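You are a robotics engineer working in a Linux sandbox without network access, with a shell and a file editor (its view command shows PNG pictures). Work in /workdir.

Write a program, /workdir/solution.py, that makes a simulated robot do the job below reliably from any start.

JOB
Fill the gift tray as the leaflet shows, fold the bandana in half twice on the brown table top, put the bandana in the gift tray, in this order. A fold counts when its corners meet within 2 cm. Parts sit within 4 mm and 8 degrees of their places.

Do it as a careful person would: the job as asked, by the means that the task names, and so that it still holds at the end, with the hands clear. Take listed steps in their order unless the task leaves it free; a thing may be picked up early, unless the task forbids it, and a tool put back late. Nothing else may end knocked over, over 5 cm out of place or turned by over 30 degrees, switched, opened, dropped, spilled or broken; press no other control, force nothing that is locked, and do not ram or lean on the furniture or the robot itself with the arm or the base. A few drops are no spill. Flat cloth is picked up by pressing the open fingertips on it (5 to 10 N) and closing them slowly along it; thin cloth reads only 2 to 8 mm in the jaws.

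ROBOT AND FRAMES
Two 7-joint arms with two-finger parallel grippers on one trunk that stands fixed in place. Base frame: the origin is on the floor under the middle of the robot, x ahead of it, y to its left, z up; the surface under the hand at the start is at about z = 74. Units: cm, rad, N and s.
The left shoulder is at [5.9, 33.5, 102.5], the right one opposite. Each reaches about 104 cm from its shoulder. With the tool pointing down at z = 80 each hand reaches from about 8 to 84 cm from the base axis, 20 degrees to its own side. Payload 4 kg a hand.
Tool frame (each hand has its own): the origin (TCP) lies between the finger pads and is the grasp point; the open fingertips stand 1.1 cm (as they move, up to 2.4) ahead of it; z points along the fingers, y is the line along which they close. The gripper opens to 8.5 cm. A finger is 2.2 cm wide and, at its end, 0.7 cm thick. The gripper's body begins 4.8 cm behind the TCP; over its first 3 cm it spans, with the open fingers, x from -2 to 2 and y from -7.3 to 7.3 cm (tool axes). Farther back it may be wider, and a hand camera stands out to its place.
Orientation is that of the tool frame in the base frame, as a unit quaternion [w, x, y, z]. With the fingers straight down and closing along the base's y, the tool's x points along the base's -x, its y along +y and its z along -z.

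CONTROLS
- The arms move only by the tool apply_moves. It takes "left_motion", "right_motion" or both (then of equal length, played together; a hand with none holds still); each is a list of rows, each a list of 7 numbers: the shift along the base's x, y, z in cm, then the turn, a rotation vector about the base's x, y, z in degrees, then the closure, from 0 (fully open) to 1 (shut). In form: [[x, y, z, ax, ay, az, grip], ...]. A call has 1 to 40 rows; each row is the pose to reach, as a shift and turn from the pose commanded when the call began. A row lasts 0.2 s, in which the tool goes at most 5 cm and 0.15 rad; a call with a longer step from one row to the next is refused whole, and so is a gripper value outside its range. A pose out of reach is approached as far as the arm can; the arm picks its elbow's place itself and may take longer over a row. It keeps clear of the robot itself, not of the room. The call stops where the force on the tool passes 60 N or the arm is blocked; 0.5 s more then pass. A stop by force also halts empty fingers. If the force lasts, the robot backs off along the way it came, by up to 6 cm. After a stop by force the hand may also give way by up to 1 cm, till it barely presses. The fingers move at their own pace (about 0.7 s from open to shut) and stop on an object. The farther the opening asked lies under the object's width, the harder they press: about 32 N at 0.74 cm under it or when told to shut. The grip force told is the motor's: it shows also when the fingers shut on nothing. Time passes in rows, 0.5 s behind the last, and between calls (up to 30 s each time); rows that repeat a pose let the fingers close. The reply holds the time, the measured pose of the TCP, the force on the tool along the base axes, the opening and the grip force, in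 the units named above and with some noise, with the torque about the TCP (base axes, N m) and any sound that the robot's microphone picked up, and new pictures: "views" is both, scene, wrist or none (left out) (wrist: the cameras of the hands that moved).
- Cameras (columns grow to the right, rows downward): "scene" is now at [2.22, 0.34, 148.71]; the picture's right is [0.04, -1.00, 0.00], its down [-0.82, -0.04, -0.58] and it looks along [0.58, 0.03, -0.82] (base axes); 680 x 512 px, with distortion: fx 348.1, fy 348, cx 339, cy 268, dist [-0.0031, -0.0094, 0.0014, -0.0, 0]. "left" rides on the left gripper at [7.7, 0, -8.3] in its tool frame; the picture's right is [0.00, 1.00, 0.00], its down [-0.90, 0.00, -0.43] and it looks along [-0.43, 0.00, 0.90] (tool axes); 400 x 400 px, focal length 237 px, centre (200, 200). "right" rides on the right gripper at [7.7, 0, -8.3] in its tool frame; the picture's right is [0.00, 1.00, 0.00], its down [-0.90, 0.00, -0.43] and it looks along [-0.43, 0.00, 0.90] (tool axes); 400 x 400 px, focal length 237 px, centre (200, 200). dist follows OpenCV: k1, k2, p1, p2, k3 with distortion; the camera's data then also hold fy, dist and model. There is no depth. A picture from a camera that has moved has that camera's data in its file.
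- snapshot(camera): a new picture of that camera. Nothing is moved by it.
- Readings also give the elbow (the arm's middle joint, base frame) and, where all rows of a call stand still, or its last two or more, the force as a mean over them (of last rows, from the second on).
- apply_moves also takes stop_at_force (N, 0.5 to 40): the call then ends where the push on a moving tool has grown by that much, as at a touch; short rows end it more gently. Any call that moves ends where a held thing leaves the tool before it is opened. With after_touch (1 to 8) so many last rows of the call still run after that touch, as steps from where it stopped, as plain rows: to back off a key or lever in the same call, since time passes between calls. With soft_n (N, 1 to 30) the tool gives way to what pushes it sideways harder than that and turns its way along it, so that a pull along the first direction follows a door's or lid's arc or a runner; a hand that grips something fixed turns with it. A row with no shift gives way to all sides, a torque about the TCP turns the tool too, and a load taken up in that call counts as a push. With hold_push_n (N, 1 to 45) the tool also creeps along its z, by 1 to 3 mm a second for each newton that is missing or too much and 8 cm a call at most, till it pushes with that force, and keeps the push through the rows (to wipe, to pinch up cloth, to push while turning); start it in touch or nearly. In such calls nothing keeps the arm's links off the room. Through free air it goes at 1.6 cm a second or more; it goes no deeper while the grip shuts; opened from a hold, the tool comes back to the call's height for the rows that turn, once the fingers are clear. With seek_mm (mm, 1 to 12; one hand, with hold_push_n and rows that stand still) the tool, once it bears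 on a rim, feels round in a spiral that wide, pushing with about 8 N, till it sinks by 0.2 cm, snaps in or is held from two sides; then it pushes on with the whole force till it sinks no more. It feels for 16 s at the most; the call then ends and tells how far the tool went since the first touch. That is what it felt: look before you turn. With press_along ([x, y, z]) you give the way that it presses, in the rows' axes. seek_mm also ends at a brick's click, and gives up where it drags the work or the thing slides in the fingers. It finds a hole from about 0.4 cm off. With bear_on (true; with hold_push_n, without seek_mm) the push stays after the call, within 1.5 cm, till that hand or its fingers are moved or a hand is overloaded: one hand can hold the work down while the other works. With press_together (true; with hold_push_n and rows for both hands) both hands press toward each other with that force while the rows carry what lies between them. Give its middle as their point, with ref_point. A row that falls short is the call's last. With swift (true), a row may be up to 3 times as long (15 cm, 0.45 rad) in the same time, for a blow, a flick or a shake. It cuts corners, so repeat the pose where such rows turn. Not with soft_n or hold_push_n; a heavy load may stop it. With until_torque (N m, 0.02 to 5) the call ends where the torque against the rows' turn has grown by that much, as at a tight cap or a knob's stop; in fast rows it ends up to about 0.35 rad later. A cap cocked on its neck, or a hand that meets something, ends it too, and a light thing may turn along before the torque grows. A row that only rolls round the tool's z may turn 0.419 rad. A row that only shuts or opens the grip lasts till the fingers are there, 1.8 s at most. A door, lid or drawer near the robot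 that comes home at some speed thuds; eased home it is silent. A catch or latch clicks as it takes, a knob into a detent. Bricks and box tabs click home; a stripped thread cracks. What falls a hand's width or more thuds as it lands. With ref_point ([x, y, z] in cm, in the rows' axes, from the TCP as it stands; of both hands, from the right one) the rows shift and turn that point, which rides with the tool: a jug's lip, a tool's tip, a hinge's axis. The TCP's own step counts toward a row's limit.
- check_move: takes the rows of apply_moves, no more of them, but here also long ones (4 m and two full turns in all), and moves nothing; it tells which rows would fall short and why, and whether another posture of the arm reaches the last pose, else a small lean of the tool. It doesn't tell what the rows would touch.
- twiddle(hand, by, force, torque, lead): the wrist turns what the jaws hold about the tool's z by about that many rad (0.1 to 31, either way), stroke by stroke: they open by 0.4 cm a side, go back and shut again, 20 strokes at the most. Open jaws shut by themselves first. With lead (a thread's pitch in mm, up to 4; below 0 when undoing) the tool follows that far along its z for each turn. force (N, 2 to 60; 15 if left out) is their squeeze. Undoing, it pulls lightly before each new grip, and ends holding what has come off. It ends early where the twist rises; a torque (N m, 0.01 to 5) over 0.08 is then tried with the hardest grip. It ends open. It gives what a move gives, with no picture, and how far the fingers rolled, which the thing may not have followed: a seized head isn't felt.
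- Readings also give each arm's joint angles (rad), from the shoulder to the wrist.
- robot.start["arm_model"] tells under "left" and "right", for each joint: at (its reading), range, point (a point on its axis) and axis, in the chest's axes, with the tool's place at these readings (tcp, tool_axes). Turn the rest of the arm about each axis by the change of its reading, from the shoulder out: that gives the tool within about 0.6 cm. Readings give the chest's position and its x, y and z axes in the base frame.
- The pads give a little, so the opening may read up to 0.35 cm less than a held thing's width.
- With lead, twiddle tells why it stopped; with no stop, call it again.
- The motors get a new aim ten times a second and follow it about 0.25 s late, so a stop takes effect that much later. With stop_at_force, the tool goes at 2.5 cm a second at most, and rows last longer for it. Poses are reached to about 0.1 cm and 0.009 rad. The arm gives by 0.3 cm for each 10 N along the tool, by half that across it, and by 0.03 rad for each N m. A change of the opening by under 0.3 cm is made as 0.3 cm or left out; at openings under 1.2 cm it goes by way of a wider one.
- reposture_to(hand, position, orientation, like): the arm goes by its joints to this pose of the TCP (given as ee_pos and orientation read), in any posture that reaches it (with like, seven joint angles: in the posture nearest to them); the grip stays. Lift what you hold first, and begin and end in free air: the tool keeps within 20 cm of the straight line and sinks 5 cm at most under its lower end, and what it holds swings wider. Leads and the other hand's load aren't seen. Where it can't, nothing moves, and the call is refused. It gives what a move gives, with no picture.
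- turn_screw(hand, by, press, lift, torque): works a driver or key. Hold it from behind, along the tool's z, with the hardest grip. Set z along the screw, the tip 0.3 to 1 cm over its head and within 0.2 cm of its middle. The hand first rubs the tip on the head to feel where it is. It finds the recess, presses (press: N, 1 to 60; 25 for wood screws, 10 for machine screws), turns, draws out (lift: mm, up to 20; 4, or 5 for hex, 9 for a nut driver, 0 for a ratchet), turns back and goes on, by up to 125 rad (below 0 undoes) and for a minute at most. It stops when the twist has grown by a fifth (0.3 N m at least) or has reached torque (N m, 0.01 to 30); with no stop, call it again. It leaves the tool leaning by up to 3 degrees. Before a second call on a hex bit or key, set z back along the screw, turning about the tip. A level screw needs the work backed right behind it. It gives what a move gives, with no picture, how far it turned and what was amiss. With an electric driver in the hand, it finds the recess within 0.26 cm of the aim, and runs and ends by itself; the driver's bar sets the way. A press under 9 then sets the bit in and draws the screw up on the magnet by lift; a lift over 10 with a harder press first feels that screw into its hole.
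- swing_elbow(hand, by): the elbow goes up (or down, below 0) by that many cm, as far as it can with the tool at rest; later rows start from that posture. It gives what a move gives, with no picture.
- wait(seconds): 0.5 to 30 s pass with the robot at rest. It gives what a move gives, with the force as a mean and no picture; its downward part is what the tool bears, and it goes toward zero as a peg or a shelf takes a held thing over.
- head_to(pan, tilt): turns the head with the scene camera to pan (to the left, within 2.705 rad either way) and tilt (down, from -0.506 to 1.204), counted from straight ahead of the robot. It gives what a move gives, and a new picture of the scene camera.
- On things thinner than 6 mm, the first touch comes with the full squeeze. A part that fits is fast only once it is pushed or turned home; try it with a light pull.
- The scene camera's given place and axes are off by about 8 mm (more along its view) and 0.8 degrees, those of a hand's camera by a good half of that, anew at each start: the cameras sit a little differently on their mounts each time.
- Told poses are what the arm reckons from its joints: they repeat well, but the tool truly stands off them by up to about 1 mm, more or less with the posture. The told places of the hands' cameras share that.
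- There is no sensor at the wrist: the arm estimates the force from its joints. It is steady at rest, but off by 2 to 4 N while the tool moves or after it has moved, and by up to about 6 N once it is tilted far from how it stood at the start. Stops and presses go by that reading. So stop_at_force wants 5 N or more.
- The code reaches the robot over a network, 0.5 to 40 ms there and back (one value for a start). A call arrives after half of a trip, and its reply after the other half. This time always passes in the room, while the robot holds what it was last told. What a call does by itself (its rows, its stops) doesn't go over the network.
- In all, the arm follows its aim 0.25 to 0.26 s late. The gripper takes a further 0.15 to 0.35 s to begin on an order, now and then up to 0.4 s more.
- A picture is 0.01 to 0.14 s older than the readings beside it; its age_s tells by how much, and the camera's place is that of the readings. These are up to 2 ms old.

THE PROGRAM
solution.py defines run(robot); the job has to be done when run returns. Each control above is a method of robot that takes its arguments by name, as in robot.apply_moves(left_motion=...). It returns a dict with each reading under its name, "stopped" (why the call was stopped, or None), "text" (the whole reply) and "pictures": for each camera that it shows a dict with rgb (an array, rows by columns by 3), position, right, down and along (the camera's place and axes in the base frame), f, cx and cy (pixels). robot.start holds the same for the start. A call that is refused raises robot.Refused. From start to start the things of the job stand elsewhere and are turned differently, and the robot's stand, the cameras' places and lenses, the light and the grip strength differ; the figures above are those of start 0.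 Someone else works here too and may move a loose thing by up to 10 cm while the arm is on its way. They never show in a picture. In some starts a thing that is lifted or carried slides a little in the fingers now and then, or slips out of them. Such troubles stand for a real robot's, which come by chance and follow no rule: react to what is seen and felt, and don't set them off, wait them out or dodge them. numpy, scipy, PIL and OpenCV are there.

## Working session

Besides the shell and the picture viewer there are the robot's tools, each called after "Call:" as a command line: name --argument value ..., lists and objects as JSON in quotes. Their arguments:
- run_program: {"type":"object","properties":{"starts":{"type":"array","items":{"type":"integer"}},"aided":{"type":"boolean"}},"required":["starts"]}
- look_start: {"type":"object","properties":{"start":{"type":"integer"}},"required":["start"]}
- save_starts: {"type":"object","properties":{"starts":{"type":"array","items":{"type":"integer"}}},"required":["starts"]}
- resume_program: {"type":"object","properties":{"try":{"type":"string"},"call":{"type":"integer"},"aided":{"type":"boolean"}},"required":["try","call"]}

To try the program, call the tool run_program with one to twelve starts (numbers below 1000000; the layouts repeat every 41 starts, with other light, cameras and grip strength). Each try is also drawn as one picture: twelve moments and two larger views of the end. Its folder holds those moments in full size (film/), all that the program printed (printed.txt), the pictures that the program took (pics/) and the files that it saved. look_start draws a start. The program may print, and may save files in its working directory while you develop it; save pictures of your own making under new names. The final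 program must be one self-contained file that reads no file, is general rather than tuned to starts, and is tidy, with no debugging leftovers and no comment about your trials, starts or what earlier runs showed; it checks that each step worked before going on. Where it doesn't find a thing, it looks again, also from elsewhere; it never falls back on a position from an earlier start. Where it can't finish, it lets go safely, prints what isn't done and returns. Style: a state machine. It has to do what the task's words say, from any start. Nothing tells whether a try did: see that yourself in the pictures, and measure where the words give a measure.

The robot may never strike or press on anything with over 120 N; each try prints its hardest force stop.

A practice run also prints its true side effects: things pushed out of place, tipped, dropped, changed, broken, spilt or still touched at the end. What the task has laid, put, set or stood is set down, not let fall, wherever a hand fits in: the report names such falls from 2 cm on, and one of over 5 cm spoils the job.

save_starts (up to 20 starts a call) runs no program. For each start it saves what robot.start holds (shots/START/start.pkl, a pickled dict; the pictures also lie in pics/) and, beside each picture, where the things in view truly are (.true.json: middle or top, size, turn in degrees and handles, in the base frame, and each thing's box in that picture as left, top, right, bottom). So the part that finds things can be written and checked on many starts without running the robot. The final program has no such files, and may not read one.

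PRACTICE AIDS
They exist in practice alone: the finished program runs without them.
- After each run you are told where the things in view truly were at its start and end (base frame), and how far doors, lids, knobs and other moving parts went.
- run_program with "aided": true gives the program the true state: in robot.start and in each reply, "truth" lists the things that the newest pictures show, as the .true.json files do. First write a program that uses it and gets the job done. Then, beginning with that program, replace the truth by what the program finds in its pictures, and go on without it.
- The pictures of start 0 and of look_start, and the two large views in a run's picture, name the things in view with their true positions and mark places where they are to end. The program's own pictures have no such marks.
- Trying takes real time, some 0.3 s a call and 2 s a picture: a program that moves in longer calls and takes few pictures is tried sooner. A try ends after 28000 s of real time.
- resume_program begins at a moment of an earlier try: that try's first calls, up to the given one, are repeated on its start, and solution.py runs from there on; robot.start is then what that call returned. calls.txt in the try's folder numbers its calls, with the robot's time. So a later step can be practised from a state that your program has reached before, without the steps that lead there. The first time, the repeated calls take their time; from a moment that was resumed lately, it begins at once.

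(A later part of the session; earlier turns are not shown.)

View /workdir/tmp/m.png

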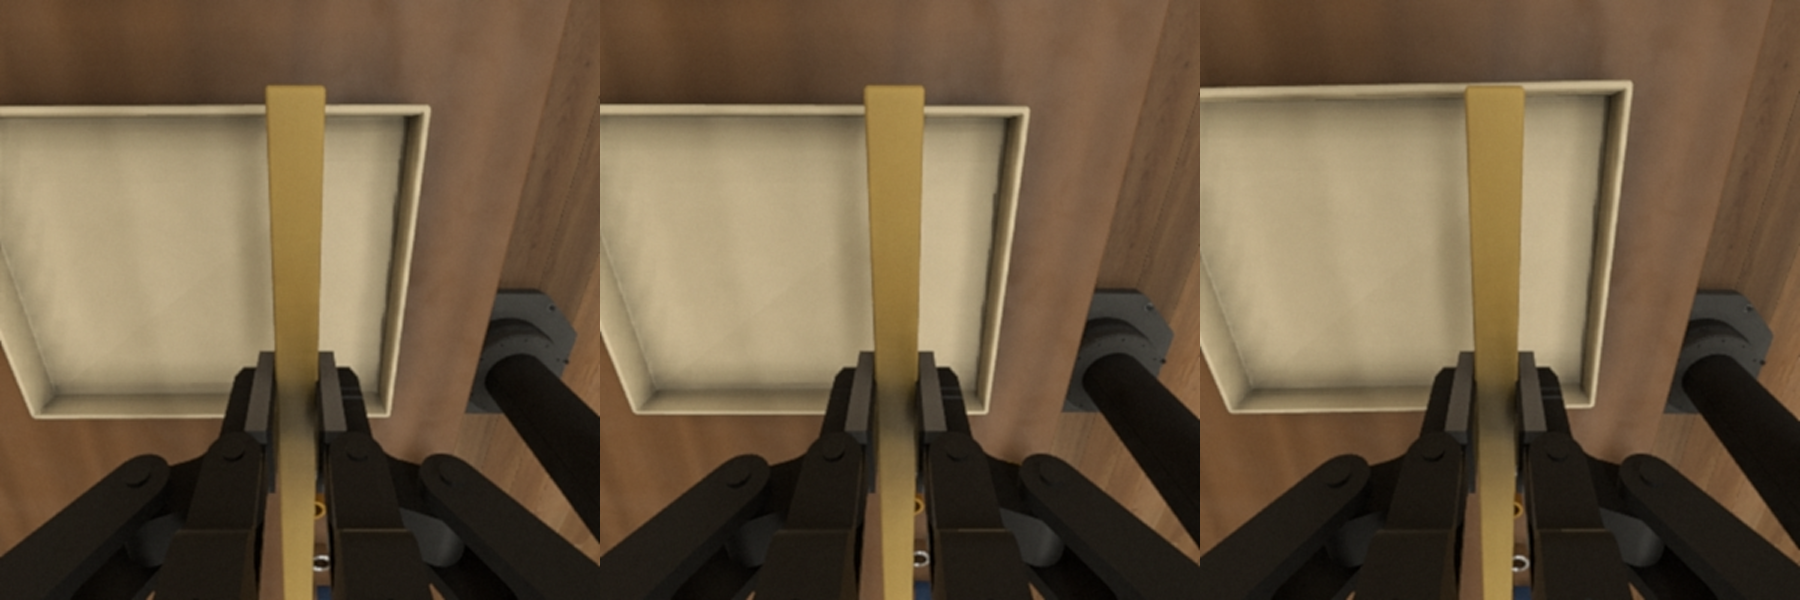

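```bash
cd /workdir && for d in runs/*/; do if [ -f $d/calls.log ]; then n=$(grep -c 'slid?' $d/calls.log); s=$(grep -c 'left the tool' $d/calls.log); p=$(grep -c 'STATE check_part' $d/calls.log); l=$(grep -c '^! lost' $d/calls.log); if [ $p -gt 0 ]; then echo "$(basename $d) parts=$p slid=$n out=$s lost=$l"; fi; fi; done | column -c 200; grep -l 'left the tool' runs/*/calls.log runs/*/calls.txt 2>/dev/null
```

```text
runs/025_start3/calls.logbash: column: command not found
```

```bash
cd /workdir && awk '/STATE seat_part divider 1/{f=1} f' runs/092_start14/calls.log | head -40 | cut -c1-170; cat src/g_cloth.py
```

```text
STATE seat_part divider 1
61 apply t153.9 r273  r[5] [ 63.09 -57.03  90.33] F[0.8, -0.1, 0.7] w1.21 g43.8 q[ 0.7  1.4 -0.8] 
62 snaps t0.0 r274 camera=right 
  held 29 0.83 [0.   0.08 0.01] [ 0.24 -0.    0.03]
  host 49 0.96 [-0.02 -0.   -0.02] [-0.01  0.01  0.01]
63 apply t155.4 r276  r[5] [ 55.99 -57.25  84.28] F[-0.8, 0.3, 0.8] w1.21 g44.0 q[ 0.7  1.1 -0.7] 
64 apply t160.4 r284 stop_at_force=18 r[22] [ 56.03 -57.26  80.38] F[-0.6, 1.0, 3.4] w1.21 g43.2 q[ 0.7  1.  -0.6] stopped in row 22 (right hand): the force on the tool c
  level 0.08 [-0.6, 1.0, 3.4]
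65 apply t161.9 r286  r[5] [ 63.21 -57.08  90.62] F[-0.2, -1.6, 0.4] w1.21 g44.1 q[ 0.7  1.4 -0.8] 
66 snaps t0.0 r287 camera=right 
  held 26 0.74 [ 0.02  0.01 -0.  ] [0.03 0.   0.02]
  host 50 0.96 [ 0.   -0.    0.01] [ 0.01 -0.   -0.05]
67 apply t163.5 r289  r[5] [ 63.13 -56.98  83.13] F[0.5, -0.6, 1.8] w1.21 g44.0 q[ 0.7  1.2 -0.8] 
68 apply t165.2 r292 stop_at_force=6 r[6] [ 63.11 -57.01  81.35] F[0.5, -0.9, 1.6] w1.21 g43.8 q[ 0.6  1.2 -0.8] 
69 apply t173.7 r307 stop_at_force=14 r[40] [ 63.17 -57.37  80.6 ] F[1.1, 0.1, 0.8] w1.21 g44.0 q[ 0.6  1.2 -0.8] 
70 apply t181.3 r323 stop_at_force=14 r[35] [ 63.14 -57.37  80.15] F[-2.0, -0.7, 2.5] w1.21 g43.7 q[ 0.7  1.2 -0.8] 
71 apply t182.4 r326 stop_at_force=6 r[11] [ 63.16 -57.48  80.15] F[0.9, -1.0, 2.8] w1.21 g43.9 q[ 0.7  1.2 -0.8] stopped in row 3 (right hand): the force on the tool cha
  seat divider 2.07 [0.9, -1.0, 2.8]
! rim divider 0 2.07
72 apply t183.9 r329  r[5] [ 63.11 -56.98  84.6 ] F[1.0, -0.6, -1.1] w1.21 g43.2 q[ 0.7  1.2 -0.8] 
73 apply t185.4 r331  r[5] [ 56.04 -57.21  84.65] F[1.1, -1.1, 0.4] w1.21 g43.4 q[ 0.7  1.1 -0.7] 
74 apply t190.7 r340 stop_at_force=18 r[22] [ 56.09 -57.3   80.34] F[0.7, -0.5, 3.6] w1.21 g43.8 q[ 0.6  1.  -0.6] stopped in row 22 (right hand): the force on the tool c
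  level -0.34 [0.7, -0.5, 3.6]
75 apply t192.2 r343  r[5] [ 63.12 -57.01  90.59] F[0.6, -0.3, 1.1] w1.21 g43.8 q[ 0.7  1.4 -0.8] 
76 snaps t0.0 r345 camera=right 
  held 28 0.8 [ 0.   -0.02 -0.01] [-0.05  0.   -0.16]
  host 46 0.88 [0.02 0.1  0.01] [ 0.01 -0.01  0.54]
77 apply t193.8 r348  r[5] [ 63.17 -56.96  83.15] F[0.3, -0.7, 0.8] w1.21 g43.9 q[ 0.7  1.2 -0.8] 
78 apply t195.5 r351 stop_at_force=6 r[6] [ 63.12 -56.99  81.25] F[0.5, -0.9, 1.9] w1.21 g43.7 q[ 0.6  1.2 -0.8] 
79 apply t204.0 r364 stop_at_force=14 r[40] [ 63.18 -57.29  80.54] F[-0.4, -0.6, 0.1] w1.21 g43.6 q[ 0.6  1.2 -0.8] 
80 apply t211.7 r374 stop_at_force=14 r[35] [ 63.12 -57.4   80.11] F[0.9, 0.2, 2.1] w1.21 g43.8 q[ 0.6  1.2 -0.8] 
81 apply t214.4 r378 stop_at_force=6 r[11] [ 63.2  -57.39  77.75] F[-1.0, 0.7, 4.0] w1.21 g43.9 q[ 0.6  1.1 -0.8] 
  seat divider -0.29 [-1.0, 0.7, 4.0]
82 apply t216.3 r380  r[1] [ 63.19 -57.39  77.75] F[0.4, 0.2, 0.4] w2.28 g0.0 q[ 0.6  1.1 -0.8] 
83 apply t218.1 r384  r[6] [ 63.19 -57.39  84.55] F[-0.2, -0.8, 0.2] w2.28 g0.2 q[ 0.6  1.2 -0.8] 
STATE check_part divider 1
84 apply t221.4 r388  r[14] [ 62.96 -55.    91.35] F[-0.6, -0.9, 0.0] w2.28 g0.1 q[0.3 1.3 0.6] 
85 snaps t0.0 r388 camera=right 
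  confirm tray 45 0.96 [-0.2  -0.17 -0.01]
  confirm divider 63 0.98 [0.15 0.02 0.  ]


# ---------------------------------------------------------------- handling the bandana

class Outline:
    """The bandana as one picture shows it lying at about the level z: its border, its four corners and its area."""

    def __init__(self, view, z):
        self.view, self.z = view, z
        borders = cv2.findContours(view.cloth().astype(np.uint8), cv2.RETR_EXTERNAL, cv2.CHAIN_APPROX_NONE)[0]
        pixels = max(borders, key=cv2.contourArea, default=np.zeros((1, 1, 2), int))[:, 0]
        self.border = view.ground(pixels, z)
        flat = self.border[:, :2].astype(np.float32)
        self.area, self.corners = cv2.contourArea(flat), at_level(cv2.boxPoints(cv2.minAreaRect(flat)), z)
        hidden = view.cover({})[pixels[:, 1], pixels[:, 0]] | ~view.inside(pixels, 2)
        self.whole = self.area > 60 and hidden.mean() < .02
        for band in (2, 1) if self.whole else ():
            self.corners = np.array([self.corner(*np.roll(self.corners, -k, 0)[[0, 1, 3]], band) for k in range(4)])
        self.middle = self.corners.mean(0)

    def corner(self, point, one, other, band):
        """Where the two stretches of the border cross that run from about this point toward its two neighbours."""
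        lines = []
        for end in (one, other):
            along, aside, _ = frame(*point, heading(end - point)).inv(self.border).T
            near = (along > 1) & (along < .45 * norm(end - point)) & (np.abs(aside) < band)
            if near.sum() < 8:
                return point
            dx, dy, x, y = cv2.fitLine(self.border[near, :2].astype(np.float32), cv2.DIST_L1, 0, .01, .01).ravel()
            lines.append((-dy, dx, dx * y - dy * x))
        return at_height(np.linalg.lstsq(np.array(lines)[:, :2], np.array(lines)[:, 2], rcond=None)[0], self.z)

    def halving(self, toward):
        """The frame of the middle line that runs across this heading, and the size along and across that heading."""
        sides = np.roll(self.corners, -1, 0) - self.corners
        a, b, c, d = np.roll(self.corners, -np.argmax(sides @ towards(toward)), 0)
        across = (c + d - a - b) / 2
        return frame(*self.middle[:2], TABLE, nearest_turn(heading(across) + 90, toward, 180)), vec(norm(b + c - a - d) / 2, norm(across))

    def folds(self):
        """How often the bandana is folded in half, by the lengths of its sides; None if they fit no neat fold."""
        sides = np.sort(norm(np.roll(self.corners, -1, 0) - self.corners, axis=1))
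        print('  sides', sides, self.area)  #D
        for count, halves, (under, over) in ((0, (2, 2, 2, 2), (5, 2)), (1, (1, 1, 2, 2), (2.2, 1.5)), (2, (1, 1, 1, 1), (2.2, 1.5))):
            excess = sides - np.multiply(halves, CLOTH_SIDE / 2)
            if -under < excess.min() and excess.max() < over:
                return count
        return None

    def dots(self):
        """The middles of the pattern's white dots."""
        view = self.view
        _, _, blobs, middles = cv2.connectedComponentsWithStats((view.cloth() & ~view.colour['teal']).astype(np.uint8))
        points = view.ground(middles, self.z)
        across, down = (norm(view.ground(middles + step, self.z) - points, axis=1) for step in np.eye(2))
        area = blobs[:, cv2.CC_STAT_AREA] * across * down
        return points[(area > .55) & (area < 2) & (blobs[:, cv2.CC_STAT_AREA] > .55 * blobs[:, 2:4].max(1) ** 2)]

    def middle_line(self, toward, span):
        """As halving, but through the cloth's own middle at two places span apart, which the dots tell whatever its wrinkles.

        Also tells how much slack lies between these places."""
        line, size = self.halving(toward)
        dots = line.inv(self.dots())[:, :2]
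        offsets, strays = dots - DOT_PITCH * np.round(dots / DOT_PITCH), []
        for place in (-span / 2, span / 2):
            weights = np.exp(-(norm(dots - (0, place), axis=1) / 8) ** 2) * (np.abs(offsets[:, 0]) < 1.1)
            if (weights > .25).sum() < 4:
                raise Trouble('the pattern of the bandana is not to be made out')
            strays.append(np.polyfit(dots[:, 1] - place, offsets, 1, w=weights)[1])
        (shift, _), (skew, slack) = np.mean(strays, 0), strays[0] - strays[1]
        print('  dots', len(dots), np.array(strays).ravel(), size)  #D
        return line @ frame(shift, 0, 0, np.degrees(skew / span)), size[1], slack

    def unmoved_in(self, view):
        """Whether a later picture shows the pattern in the same place."""
        points = self.middle + np.array(list(itertools.product(*[np.arange(-22, 22, .4)] * 2, [0])))
        points = points[view.sees(points, {}) & self.view.sees(points, {}) & (norm(points - view.eye.p, axis=1) < 26)]
        then, now = (v.sample(v.project(points)[None], v.colour['teal'].astype(np.float32))[0] for v in (self.view, view))
        print('  unmoved', len(points), likeness(then, now))  #D
        return likeness(then, now) > .6


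def likeness(a, b):
    return unit(a - a.mean()) @ unit(b - b.mean()) if len(a) else 0.


def symmetry(view, line, most):
    """How well the pattern's two halves agree about a frame's y axis, which may be turned by most degrees."""
    white = cv2.GaussianBlur((view.cloth() & ~view.colour['teal'] & ~view.colour['black']).astype(np.float32), (0, 0), 3)
    grid, hidden = np.array(list(itertools.product(np.arange(3, 10, .25), np.arange(-14, 14, .25), [0]))), view.cover({}).astype(np.float32)

    def agreement(angle, shift):
        pixels = np.array([view.project((line @ frame(shift, 0, 0, angle))(grid * (side, 1, 1))) for side in (1, -1)])
        return likeness(*view.sample(pixels, white)[:, (view.inside(pixels) & (view.sample(pixels, hidden) < .1)).all(0)])

    best = 0, 0
    for scale in (1, .2):
        angles, shifts = np.clip(best[0] + scale * np.linspace(-most, most, 11), -most, most), best[1] + scale * np.linspace(-1.2, 1.2, 13)
        best = max(itertools.product(angles, shifts), key=lambda guess: agreement(*guess))
    print('! sym %.1f %.2f %.2f' % (*best, agreement(*best)))  #D
    return agreement(*best)


class Crease:
    """A fold line in the fingers, and the way that it is to take.

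    hands tells for each hand its place along the line, its lean along it and the side that it faces. A waypoint is
    the x, y and z of the fingertips' middle, the heading in which the line leads, and how far the fingers tilt back."""

    def __init__(self, body, hands, opening, take, lift, lay):
        self.body, self.hands, self.opening = body, hands, opening
        self.take, self.lift, self.lay = vec(*take), np.array(lift, float), np.array(lay, float)

    def spread(self, by):
        """The same with the hands farther apart."""
        hands = {hand: (place + np.sign(place) * by / 2, lean, side) for hand, (place, lean, side) in self.hands.items()}
        return Crease(self.body, hands, self.opening, self.take, self.lift, self.lay)

    def tool(self, hand, waypoint, opening):
        place, lean, side = self.hands[hand]
        line = frame(*waypoint[:4]).shifted(1.1 * abs(np.sin(np.radians(lean))) * UP)
        axes = line.R @ turn((0, waypoint[4], 0)) @ turn((lean, 0, 0)) @ turn((0, 0, 90 * side)) @ FINGERS_DOWN
        return Frame(line((0, place, 0)) - axes[:, 2] * tip_reach(opening), axes)

    def ways(self, waypoints, opening=0., step=None):
        """Each hand's stances at the waypoints, or at every step between them."""
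        if step:
            counts = [int(max(norm((b - a)[:3]) / step, np.abs((b - a)[3:]).max() / 5)) + 2 for a, b in zip(waypoints, waypoints[1:])]
            waypoints = np.vstack([np.linspace(a, b, n)[1:] for a, b, n in zip(waypoints, waypoints[1:], counts)])
        ways = {}
        for hand in self.hands:
            yaw = self.body.arms[hand].stance(self.tool(hand, self.take, 0), 0).yaw - self.take[3]
            ways[hand] = [Stance.of(self.tool(hand, waypoint, opening), yaw + waypoint[3], opening) for waypoint in waypoints]
        return ways

    def strain(self):
        """How awkward the way is for the arms; without end where one can't reach or would come too near the trunk."""
        cost = 0
        for hand, waypoint in itertools.product(self.hands, [self.take, self.lift[-1], *self.lay]):
            arm, tool = self.body.arms[hand], self.tool(hand, waypoint, 0)
            span, twist = arm.span(tool), self.ways([waypoint])[hand][0].yaw - arm.bearing(tool.p) - 180
            if not ARM_SPAN[0] + 3 < span < ARM_SPAN[1] or norm(tool((0, 0, -WRIST_TO_TCP))[:2]) < 27 or abs(twist) > 170:
                return np.inf
            cost += (max(span - 64, 40 - span, 0) / 8) ** 2 + (twist / 170) ** 4 + (self.hands[hand][1] / 40) ** 2
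        return cost


def draping(end, length, tilts, drag, brush=8.):
    """The waypoints by which a hanging length of cloth brushes the table, so that it trails, is laid and is drawn taut."""
    run = length - 1.7 + drag
    steps = ((run + brush, length + 1.8, tilts[0]), (run, length - 1.2, tilts[0]), (drag, 1, tilts[1]), (0, 1, tilts[1]))
    return [(*(end[:2] - back * towards(end[2])[:2]), TABLE + height, end[2], tilt) for back, height, tilt in steps[:3 + bool(drag)]]


class Folder:
    """Folds the bandana by lifting its middle line and laying it down trailing, and carries it by its last crease."""

    def __init__(self, body, scene):
        self.body, self.scene = body, scene
        self.place, self.leading, self.folds = scene.cloth_middle, 180., 0   # leading: the heading of its last crease

    def outline(self):
        """Looks at the bandana from above, from place after place until one picture shows all of it."""
        for further, spin in ((0, 0), (5, 0), (10, 30), (16, -90), (24, 90)):
            yaw = nearest_turn(self.leading - self.body.arms['right'].bearing(self.place), 180, 180 if self.folds == 1 else 90)
            view = self.scene.look(at_height(self.place, TABLE), (44, 24, 24)[self.folds] + further, yaw + spin)
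            outline = Outline(view, self.scene.floor(self.place[None]).item() + (.12, .4, .6)[self.folds])
            print('  outline', outline.whole, round(outline.area), outline.corners[:, :2].ravel())  #D
            if outline.area > 60:
                self.place = outline.middle
            if outline.whole:
                return outline
        raise Trouble('the bandana is not to be seen whole')

    def free_ends(self, ideal, headings, run, width):
        """Places and headings (x, y, heading) to which the cloth can be laid over bare table, the best first."""
        scene, ends = self.scene, []
        swept = np.array([(x, y, 1) for x in np.linspace(-run, 2.5, 7) for y in np.linspace(-width / 2, width / 2, 7)])
        for x, y, toward in itertools.product(range(36, 76, 2), range(-24, 33, 4), headings):
            points = frame(x, y, TABLE, toward)(swept)
            if scene.on_table(points[[0, 6, -7, -1]]) and scene.clearance(points) > 2.9:
                ends.append(vec(x, y, toward))
        return sorted(ends, key=ideal)

    def clears(self, crease, length, width, *ignored):
        """Whether the hands, and the cloth while it hangs from them, keep off the things all along the way."""
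        fingers = np.vstack(hand_points(2))
        way = np.vstack([np.linspace(a, b, 4) for a, b in zip([crease.lift[-1], *crease.lay], crease.lay)])
        hanging = np.array([(x, y, z) for x in (-2, 2) for y in np.linspace(-width / 2, width / 2, 7) for z in (-length - 1, -length / 2)])
        return (all(self.scene.clearance(crease.tool(hand, waypoint, 0)(fingers), *ignored) > .6 for hand in crease.hands for waypoint in way)
                and all(self.scene.clearance(frame(*waypoint[:4])(hanging)) > .5 for waypoint in way[:4]))

    def approach(self, crease):
        """The ways by which the hands, one after the other, come beside their places, and then together over them."""
        ways = {hand: [self.body.stance(hand)] for hand in crease.hands}
        over = crease.ways([crease.take + (0, 0, 5, 0, 0)], crease.opening)
        for hand in sorted(crease.hands, reverse=True):
            aside = over[hand][0].but(by=(-2, 8 if hand == 'left' else -8, 3))
            for stance in self.scene.way(ways[hand][0], aside):
                for other, way in ways.items():
                    way.append(stance if other == hand else way[-1])
        return {hand: way[1:] + over[hand] for hand, way in ways.items()}

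    def easiest(self, creases, length, width, *ignored):
        """Of the creases, each with a cost, the best that the arms can carry through; None if there is none."""
        ranked = sorted(((cost + crease.strain(), crease) for cost, crease in creases), key=lambda entry: entry[0])
        for cost, crease in ranked[:150]:
            if cost < np.inf and self.clears(crease, length, width, *ignored):
                onward = crease.ways(np.vstack([crease.take, crease.lift, crease.lay]))
                ways = {hand: way + onward[hand] for hand, way in self.approach(crease).items()}
                if self.body.can_go_together(ways) if 'left' in ways else self.body.can_go('right', ways['right']):
                    print('! crease', round(cost, 1), *[np.array(v) for v in crease.hands.values()], crease.take[[0, 1, 3]], crease.lay[-1][[0, 1, 3]])  #D
                    return crease
        return None

    def carry(self, crease, waypoints, step, opening=0., rest=0):
        stopped = self.body.go(crease.ways(waypoints, opening, step), rest=rest)
        if stopped:
            raise Trouble(f'the bandana could not be carried on: {stopped}')

    def hover(self, crease, outline):
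        """Brings the open hands over the line. False if the bandana has been moved meanwhile."""
        stopped = self.body.go(self.approach(crease))
        if stopped:
            raise Trouble(f'the hands did not get to the bandana: {stopped}')
        return outline.unmoved_in(self.body.view('right'))

    def knead(self, crease, pushes, waypoints, openings):
        """Presses the fingertips on the cloth and takes them slowly through the openings, along the waypoints."""
        rows = {}
        for hand, push in pushes.items():
            way = [crease.ways([waypoint], opening)[hand][0] for waypoint, opening in zip(waypoints, openings)]
            pressing = [self.body.arms[hand].braced(stance, push) for stance in way]
            before = P['lag'] * (hand == 'right')  #D
            after = P['lag'] - before  #D
            rows[hand] = ([pressing[0].but(by=.03 * push * UP)] + pressing[:1] * (2 + before) + pressing + pressing[-1:] * (1 + after)
                          + [way[-1].but(by=.3 * UP)] * 2)
        self.body.send(rows, {})

    def pinch(self, crease, pushes, closing=None):
        """Gathers the cloth between the fingers, which shut along the waypoints closing if there are any."""
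        closing = closing or [crease.take] * 9
        self.body.go(crease.ways([closing[0] + (0, 0, .8, 0, 0)], crease.opening), step=2)
        moved()  #D
        self.knead(crease, pushes, closing, np.linspace(crease.opening, 0, len(closing)))
        moved(crease)  #D

    def even(self, crease, most):
        """Whether each hand's picture shows that it has gathered as much cloth from one side as from the other."""
        line = frame(*crease.take[:4])
        return min(symmetry(self.body.view(hand), line @ frame(0, place, .2), most) for hand, (place, _, _) in crease.hands.items()) > .88

    def holds(self, crease, least, most=9.):
        return all(least < self.body.width(hand) < most for hand in crease.hands)

    def let_go(self, crease, waypoint, opening, onward=0.):
        """Opens the fingers, and draws them off the crease the way that they lean."""
        tilt = np.radians(waypoint[4])
        lifted = waypoint + (0, 0, opening / 2 * abs(np.sin(tilt)), 0, 0)
        off = lifted + np.r_[(4 * np.sin(tilt) + onward) * towards(waypoint[3])[:2], 4 * np.cos(tilt), 0, 0]
        self.body.go(crease.ways([lifted], opening))
        self.body.go(crease.ways([off, off + (0, 0, 8, 0, -waypoint[4])], opening), step=2.5)

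    def lift_and_lay(self, crease, least):
        """Lifts what the fingers have pinched and lays it down. False if it wasn't held, and has been left as it was."""
        low = crease.take + (crease.lift[0] - crease.take) * 3.5 / (crease.lift[0] - crease.take)[2]
        self.carry(crease, [crease.take, low], 1.5, rest=1)
        print('  low', [self.body.width(hand) for hand in crease.hands])  #D
        if not self.holds(crease, least):
            self.carry(crease, [low, crease.take + (0, 0, .7, 0, 0)], 1.5)
            return False
        self.carry(crease, [low, *crease.lift, crease.lay[0]], 2, rest=3)
        probe('hang', crease.lay[0][3])  #D
        self.carry(crease, crease.lay, 1.5)
        probe('laid', crease.lay[-1][3])  #D
        return True

    def finish(self, crease, held, least, slack=0.):
        """Lays the fold if it is well held, or else strokes the pinch out again; then takes the left hand away."""
        if held and self.lift_and_lay(crease.spread(slack), least):
            self.let_go(crease.spread(slack), crease.lay[-1], 2.4)
            self.leading, self.folds = crease.lay[-1][3], self.folds + 1
            self.place = at_height(crease.lay[-1], TABLE) - 6 * towards(self.leading)
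        else:
            print('! undo', [self.body.width(hand) for hand in crease.hands])  #D
            self.knead(crease, dict.fromkeys(crease.hands, 8), [crease.take] * 6, np.linspace(0, crease.opening + .8, 6))
            self.let_go(crease, crease.take + (0, 0, 1, 0, 0), crease.opening + .8)
        self.scene.park('left')

    def press(self, point, push=0., shift=np.zeros(3), spin=0.):
        """Presses the shut fingers on the bandana at a point, and slides and turns them. False if the hand can't do that."""
        arm, now, hand = self.body.arms['right'], self.body.stance('right'), np.vstack(hand_points(0))
        yaws = sorted((arm.bearing(point) + yaw for yaw in (180, 135, 225, 90, 270)), key=lambda yaw: abs(yaw - now.yaw))
        for lean, yaw in itertools.product((0, 15, 30, 45), yaws):
            down = Stance.by_tips(point, yaw, lean * level(point + shift / 2 - arm.shoulder), 0)
            down = down.but(by=(point[2] - down.tool(hand)[:, 2].min()) * UP)
            end = Stance(down.p + shift, yaw + spin, down.lean, 0)
            over, way = down.but(by=6 * UP), [down, arm.braced(down, push), arm.braced(end, push), end, end.but(by=6 * UP)]
            if (all(self.scene.clearance(stance.tool(hand)) > .3 and arm.span(stance.tool) < ARM_SPAN[1] for stance in (down, end))
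                    and self.body.can_go('right', self.scene.way(now, over) + way)):
                self.scene.travel('right', over, CRUISE - 4)
                self.body.move('right', *way, step=1)
                return True
        return False

    def draw_smooth(self, outline):
        """Draws the open bandana by its right side toward the middle of the table: it trails, and its wrinkles even out."""
        line, (_, width) = outline.halving(180)
        tow, facing, draws = width / 2 - 2.5, heading(line.R[:, 1]), []
        start = line((0, tow, .1))
        square = np.array(list(itertools.product(*[np.linspace(-width / 2, width / 2, 7)] * 2, [1])))
        for course, length in itertools.product(range(-130, -59, 5), range(7, 35, 3)):
            trailing = course + 2 * np.degrees(np.arctan(np.tan(np.radians(facing - course) / 2) * np.exp(-length / tow)))
            shift = length * towards(course)
            end = frame(*(start + shift - tow * towards(trailing)), trailing)
            overhang = max(self.scene.table[0, 0] - end(square)[:, 0].min(), 0)
            if self.scene.clearance(end(square)) > 2.9:
                cost = ((end.p[0] - 53) / 14) ** 2 + ((end.p[1] - 6) / 8) ** 2 + ((trailing + 90) / 12) ** 2 + overhang ** 2
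                draws.append((cost, shift, trailing - facing, end.p))
        for _, shift, spin, self.place in sorted(draws, key=lambda draw: draw[0]):
            if self.press(start, 4, shift, spin):
                print('! draw', line.p[:2], round(facing), self.place[:2], round(facing + spin), self.body.stance('right').lean)  #D
                return
        raise Trouble('the bandana cannot be drawn smooth')

    def first_fold(self, outline, attempt):
        """Both hands take the middle line near its ends, and lay the bandana toward the robot."""
        line, width, slack = outline.middle_line(180, 8 * DOT_PITCH)
        place = CLOTH_SIDE / 2 - P['e1'] - slack / 2
        opening = (P['w1'], 5.7)[attempt % 2]
        take, length, creases = vec(*line((P['d1'], 0, .1)), heading(line.R[:, 0]) % 360, 0), (CLOTH_SIDE - opening) / 2, []

        def ideal(end):
            return (norm(end[:2] - (49, 4)) / 8) ** 2

        ends = self.free_ends(ideal, [180], 24, 35)[:16]
        for end, tilts, left, right in itertools.product(ends, ((15, 30), (30, 30), (15, 20)), (0, 15), (0, -15, -30)):
            hands = {'left': (-place, left, 1), 'right': (place, right, -1)}
            lay = draping(end, length, tilts, P['g1'])
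            crease = Crease(self.body, hands, opening, take, [(*take[:2], lay[0][2], take[3], tilts[0])], lay)
            creases.append((ideal(end) + (30 - tilts[1]) / 5, crease))
        crease = self.easiest(creases, length, width)
        if crease is None:
            self.draw_smooth(outline)
        if crease is None or not self.hover(crease, outline):
            return self.scene.park('left')
        self.pinch(crease, {'left': 8, 'right': 8})
        self.finish(crease, self.holds(crease, .12) and (attempt > 3 or self.even(crease, 4)), .12, slack)

    def second_fold(self, outline, attempt):
        """The hands stand one behind the other on the middle line and take both layers."""
        opening, creases = P['w2'] + (0, -.4, .4)[attempt % 3], []
        length = (CLOTH_SIDE - opening) / 2 + P['l2']

        def ideal(end):
            return (norm(end[:2] - 12 * towards(end[2])[:2] - (53, 17)) / 8) ** 2

        for toward in P['hs']:
            line, width, _ = outline.middle_line(self.leading + toward, 9)
            take = vec(*line((P['d2'], 0, .2)), heading(line.R[:, 0]) % 360 + P['k2'], 0)
            ends = self.free_ends(ideal, take[3] + np.array(P['turns']), 24, 20)[:20]
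            for end, tilt, side, (left, right) in itertools.product(ends, P['tilts'], P['sides'], P['ls']):
                place, other = side * (width / 2 - P['a2']), side * (width / 2 - P['b2'])
                hands = {'left': (-place, side * left, side), 'right': (other, -side * right, -side)}
                lay = draping(end, length, (tilt, P['t2']), P['g2'])
                creases.append((ideal(end), Crease(self.body, hands, opening, take, [(*take[:2], lay[0][2], take[3], 0)], lay)))
        crease = self.easiest(creases, length, width)
        if crease is None:
            raise Trouble('there is no room for the second fold')
        if not self.hover(crease, outline):
            return self.scene.park('left')
        self.pinch(crease, P['p2'])
        self.finish(crease, self.holds(crease, .26, .7) and (attempt > 3 or self.even(crease, 2)), .26)

    def stow(self, outline):
        """One finger pins the folded bandana while the other gathers its crease; it is drawn in over a wall of the tray."""
        tray = self.scene.placed[self.scene.tray]
        line, (size, width) = outline.halving(self.leading)
        held, opening, creases = P['in3'], P['in3'] + 1.2, []
        length = size - held
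        closing = [vec(*line((size / 2 - held + w / 2, 0, .3)), heading(line.R[:, 0]), np.degrees(np.arcsin(min(.35 / (w + .35), .35))))
                   for w in np.linspace(opening, 0, 8)]
        for entry, winding, tilt, lean, side in itertools.product((0, 90, 180), (0, 360, -360), (0, 20, -20, 35), (0, 15, -15, 30, -30), (1, -1)):
            take = closing[-1]
            bed = tray @ frame(0, BED_Y, TRAY_WALL, entry)
            toward = nearest_turn(heading(bed.R[:, 0]), take[3]) + winding
            lift = [(*line((size / 2 - held - length * (1 - np.cos(a)), 0, .3 + (length + 1.5) * np.sin(a))), take[3], take[4]) for a in np.radians((25, 50, 70, 90))]
            lift.append((*lift[-1][:2], TABLE + length + 10, take[3], tilt))
            end = length - size / 2 + .5
            lay = [(*bed((x, 0, z)), toward, t) for x, z, t in ((-15, length + 9, tilt), (-15, length + 1, tilt), (-7, length, tilt),
                                                               (end - 4, 4, P['t3']), (end, 1, P['t3']))]
            creases.append((abs(tilt) / 30, Crease(self.body, {'right': (0, lean, side)}, opening, take, lift, lay)))
        crease = self.easiest(creases, length, width)
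        if crease is None:
            raise Trouble('there is no way into the tray')
        if not self.hover(crease, outline):
            return False
        self.pinch(crease, {'right': P['p3']}, closing)
        laid = self.holds(crease, .33) and self.lift_and_lay(crease, .26)
        self.let_go(crease, crease.lay[-1] if laid else crease.take + (0, 0, .7, 0, 0), 2.6, 2)
        if laid:
            self.place, self.leading = tray((0, BED_Y, 0)), crease.lay[-1][3]
        return laid

    def overhang(self, outline):
        """How far the bandana reaches beyond its bed in the tray; below zero if it lies within."""
        bed = self.scene.placed[self.scene.tray] @ frame(0, BED_Y)
        return (np.abs(bed.inv(outline.border)[:, :2]) - (TRAY_SIZE[0] / 2 - TRAY_WALL, TRAY_SIZE[1] / 2 - TRAY_WALL + BED_Y)).max()

    def smooth(self, outline):
        """Pats the crease down that was gripped, and slides the bandana to the middle of its bed."""
        line, (size, width) = outline.halving(self.leading)
        shift = at_height(self.scene.placed[self.scene.tray]((0, BED_Y, 0)) - outline.middle, 0)
        top = TRAY_WALL + .55
        self.press(line((size / 2 - 2, 0, top)))
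        self.press(line((size / 2 - 2.5, 2.5 - width / 2, top)))
        if norm(shift) > 1:
            self.press(line((0, 0, top)) + 4 * unit(shift), shift=shift)

    def put_down(self):
        """Lowers whatever the hands hold of the bandana, and lets go."""
        holding = [hand for hand in HANDS if self.body.asked[hand] == 0 and self.body.width(hand) > .12]
        if holding:
            self.body.go({hand: [self.body.stance(hand).but(z=TABLE + 3.5)] for hand in holding}, step=.5, stop_at_force=8)
            self.place = self.body.tool(holding[0]).p
        self.body.go({hand: [self.body.stance(hand).but(opening=2.4)] for hand in HANDS})
```

```bash
cd /workdir && for d in runs/*/; do if [ -f $d/calls.log ]; then n=$(grep -c 'slid?' $d/calls.log); s=$(grep -c 'left the tool' $d/calls.log); p=$(grep -c 'STATE check_part' $d/calls.log); l=$(grep -c '^! lost' $d/calls.log); if [ $p -gt 0 ]; then echo -n "$(basename $d):$p,$n,$s,$l  "; fi; fi; done; echo; grep -h -B3 -A3 'left the tool' runs/025_start3/calls.log | cut -c1-200; grep -h -A1 'slid?' runs/0[6-9]*/calls.log | grep held | awk '{print}' | head -40; cat dev/e_job.py
```

```text
085_start2:9,1,0,0  085_start6:9,0,0,0  092_start14:9,2,0,0  092_start2:9,0,0,0  092_start21:6,0,0,0  092_start4:9,0,0,0  
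5 apply t386.2 r33 hold_push_n=8 l[11] [55.64 25.11 76.54] F[-0.1, -1.4, 8.1] w0.0 g30.1 q[0.3 0.7 0.2] r[11] [43.77 25.49 76.81] F[-2.0, -2.4, 7.7] w0.68 g32.5 q[-0.6  1.2  1.5] 
6 snaps t0.0 r35 camera=right 
! pinch max 33.2 pairs 0.8 0.4 [0.4,16.7,-0.2] [-0.7,-16.2,-0.0] [-0.6,-16.5,0.3] [0.8,16.0,-0.0] top 75.5 w 0.0 0.68
7 apply t387.5 r41  l[15] [55.47 23.85 80.06] F[-1.4, 0.3, 0.8] w0.0 g30.7 q[0.4 0.8 0.1] r[15] [43.67 24.01 80.15] F[-2.4, 2.0, 0.3] w0.21 g14.1 q[-0.6  1.1  1.5] stopped in row 3 (left hand): the he
Traceback (most recent call last):
  File "solution.py", line 1402, in run
    try: (globals().get('exp') or _run)(LOG)
--
  File "solution.py", line 1438, in must
    if r: raise Trouble(r)
          ^^^^^^^^^^^^^^^^
<run_path>.Trouble: stopped in row 3 (left hand): the held thing left the tool; the commanded pose is now the measured one
  held 38 0.75 [-0.02 -0.02 -0.1 ] [0.03 0.01 0.22]
  held 49 0.67 [ 0.4  -0.06  0.36] [-0.09  6.98  0.14]
  held 50 0.64 [ 0.29 -0.05  2.12] [-0.08  7.01  0.73]
import os,json,fcntl
def next_job():
    with open('/workdir/tmp/queue.txt','r+') as f:
        fcntl.flock(f,fcntl.LOCK_EX); L=f.read().strip().split('\n'); f.seek(0); f.truncate(); f.write('\n'.join(L[1:]))
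    print('! job',L[0]); return L[0]
def setup(robot):
    global J,body,scene,RB
    if 'arm_model' not in robot.start: robot.start={**robot.start,'arm_model':pickle.load(open('/workdir/shots/0/start.pkl','rb'))['arm_model']}
    RB=robot; J=Job(robot); body,scene=J.body,J.scene
    for h in HANDS: body.asked[h]=0 if body.holds(h) else min(8.5,body.width(h))
def old(s):
    global F
    st=pickle.load(open(f'/workdir/tmp/state_{s}.pkl','rb'))
    for n,(m,c,b) in st['cams'].items(): k=body.cameras[n]; k.mount,k.calibrated,k.brown=m,c,b
    scene.placed[scene.leaflet]=Frame(*st['leaflet']); t=st['truth']['gift tray']; scene.placed[scene.tray]=frame(*t['centre'][:2],TABLE,t['yaw'])
    scene.cloth_middle=at_height(st['cloth'][:,0].mean(0),TABLE); lp=scene.placed[scene.leaflet].p
    scene.table=np.array(st['table']); scene.table=scene.table if scene.table.shape==(2,2) else np.array([scene.table[:,0].min(0),np.maximum(scene.table[:,0].max(0),lp[:2])])
    for n in PARTS: h=scene.things[SEATS[n].host]; scene.placed[scene.things[n]]=scene.placed[h]@SEATS[n].pose; scene.hosts[scene.things[n]]=h
    RB.truth={**{NM.get(k,k):v for k,v in st['truth'].items()},**RB.truth}
    F=J.folder=Folder(body,scene)
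def state(run,call):
    global F
    st=pickle.load(open(f'/workdir/runs/{run}/states.pkl','rb'))[call]; T=scene.things
    for n,(m,c,b) in st['cams'].items(): k=body.cameras[n]; k.mount,k.calibrated,k.brown=m,c,b
    scene.placed={T[n]:Frame(*p) for n,p in st['placed'].items()}; scene.hosts={T[a]:T[b] for a,b in st['hosts'].items()}; scene.__dict__.update(st['scene'])
    F=J.folder=Folder(body,scene); F.place,F.leading,F.folds=st['folder']; J.drawn,J.stowed=st['job']; body.asked.update(st['asked']); RB.truth={**st['truth'],**RB.truth}
def go(first='check_bandana',until=None,**kw):
    P.update(kw)
    if until:
        def stop(): return None
        setattr(J,until,stop)
    J.survey,keep=getattr(J,first),J.survey
    J.run()
def exp(robot):
    setup(robot); exec(next_job(),globals())
def pinches(*settings):
    """pinch, look, undo, draw a little, again"""
    F.draw_smooth(F.outline()); body.can_go_together=lambda w:True
    def finish(crease,held,least):
        body.view('left'); rows={}
        for h in HANDS:
            way=[crease.ways([crease.take],w)[h][0] for w in np.linspace(0,crease.opening+1,5)]
            rows[h]=[body.arms[h].braced(s,6) for s in way[:1]*2+way+way[-1:]]+[way[-1].but(by=k*UP) for k in (.5,3,6,9)]
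        body.send(rows,{}); scene.park('left'); F.place=at_height(crease.take,TABLE); return True
    F.finish=finish; F.__dict__['_sp']=Crease.spread; Crease.spread=lambda s,b:None
    for kw in settings:
        P.update(kw); print('!',kw); F.first_fold(F.outline(),0)
```

```bash
cd /workdir && ls runs | tr '\n' ' ' | cut -c1-2500; echo; ls runs/092_start4; cat runs/092_start4/printed.txt | head -20; grep -h 'confirm' runs/0[89]*/calls.log | awk '{s=$0; sub(/.*\[/,"",s); sub(/\].*/,"",s); n=split(s,a," "); if (a[1]*a[1]+a[2]*a[2]>.2) print}' 
```

```text
002_start1 004_start0 005_start0 006_start37 007_start18 007_start28 007_start37 008_start18 008_start28 008_start37 009_start28 009_start37 010_start37 011_start28 011_start37 012_start14 012_start21 012_start7 013_start0 013_start1 014_start1 014_start2 014_start3 014_start4 015_start2 015_start3 015_start4 015_start5 016_start2 016_start3 016_start4 016_start6 016_start8 016_start9 017_start17 017_start2 017_start25 017_start3 017_start6 017_start9 018_start23 018_start34 019_start3 020_start3 021_start3 022_start3 023_start3 024_start3 025_start3 026_start3 027_start3 028_start3 029_start3 030_start3 031_start3 032_start3 033_start3 034_start3 035_start3 036_start3 037_start3 038_start3 039_start3 040_start3 041_start3 042_start3 043_start3 044_start3 045_start3 046_start3 047_start3 048_start3 049_start3 050_start3 051_start3 052_start3 053_start3 054_start3 055_start3 056_start3 057_start3 058_start3 059_start3 060_start3 061_start3 062_start3 063_start3 064_start3 065_start3 066_start3 067_start3 068_start3 069_start3 070_start3 071_start3 072_start3 073_start3 074_start3 075_start3 076_start3 077_start3 078_start3 079_start3 080_start3 081_start3 082_start3 083_start3 084_start3 085_start2 085_start6 086_start6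 087_start6 088_start6 089_start6 090_start6 091_start6 092_start14 092_start2 092_start21 092_start4 

calls.log
calls.txt
film
film.png
log.pkl
pics
printed.txt
solution.py
states.pkl
ok
89 [-0.   -0.16]
! seen0 pairs 32.7(1.0 -32.7 -0.1) 32.8(32.8 1.3 -0.1) top 75.5 0.0
! crease 2.9 [-14.56   0.     1.  ] [14.56  0.   -1.  ] [ 53.13   6.51 182.1 ] [ 52.   4. 180.]
! pinch at 16.2 16.4 -16.5 -16.6 in 1.2 1.4 1.3 1.4 tilt 0.17 w 0.29 0.24
! sym 1.6 0.12 0.92
! sym -1.6 0.28 0.95
! hang pairs 0.8(0.8 0.1 0.0) 1.9(1.9 -0.2 0.2) top 92.1 0.29 0.24
! laid pairs 0.4(0.2 -0.2 0.3) 0.5(0.5 -0.1 0.2) top 76.3 0.29 0.24
! seen1 pairs 0.4(0.2 -0.2 0.3) 0.5(0.5 -0.1 0.2) top 75.1
! crease 4.3 [ 4.74  0.   -1.  ] [-4.94 25.    1.  ] [ 58.86   4.19 270.23] [ 52.     8.   270.23]
! pinch at -16.7 16.7 16.9 -16.6 in 2.7 2.7 2.8 2.8 tilt 0.01 w 0.4 0.35
! sym -0.6 0.08 0.98
! sym 1.2 0.12 0.95
! hang 1.9 al 0.6 -0.2 -1.1 0.7 sd 0.4 0.1 -0.2 -0.3 top 92.9 0.4 0.32
! laid 0.9 al 0.3 0.1 -0.6 0.2 sd 0.3 0.1 -0.2 -0.1 top 77.4 0.4 0.32
! seen2 0.9 al 0.3 0.1 -0.6 0.2 sd 0.3 0.1 -0.2 -0.1 top 75.8
! crease 1.0 [ 0  0 -1] [ 52.52  10.57 -92.16] [ 51.49 -44.77 -76.82]
! pinch at -11.5 -11.3 -10.8 -11.5 in -1.0 -1.0 -1.0 -0.9 tilt -19.97 w 0.64
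! hang 2.1 al 0.3 -0.0 -0.9 0.6 sd -0.6 -0.0 0.2 0.4 z 0.8 -0.2 -0.8 0.1 top 97.5 0.61
  confirm divider 59 0.83 [ 0.53  0.05 -0.  ]
  confirm gold ring 0 0.0 [ 0.32  0.39 -0.  ]
  confirm tray 32 0.73 [-1.02 -2.02 -0.  ]
  confirm tray 47 0.53 [-0.34 -1.81 -0.  ]
  confirm pink 35 0.61 [-0.14  0.73 -0.  ]
  confirm tray 29 0.81 [ 0.59  0.64 -0.  ]
  confirm insert 124 0.51 [ 0.08 -0.53  0.  ]
  confirm tray 66 0.99 [ 0.61  1.93 -0.01]
```

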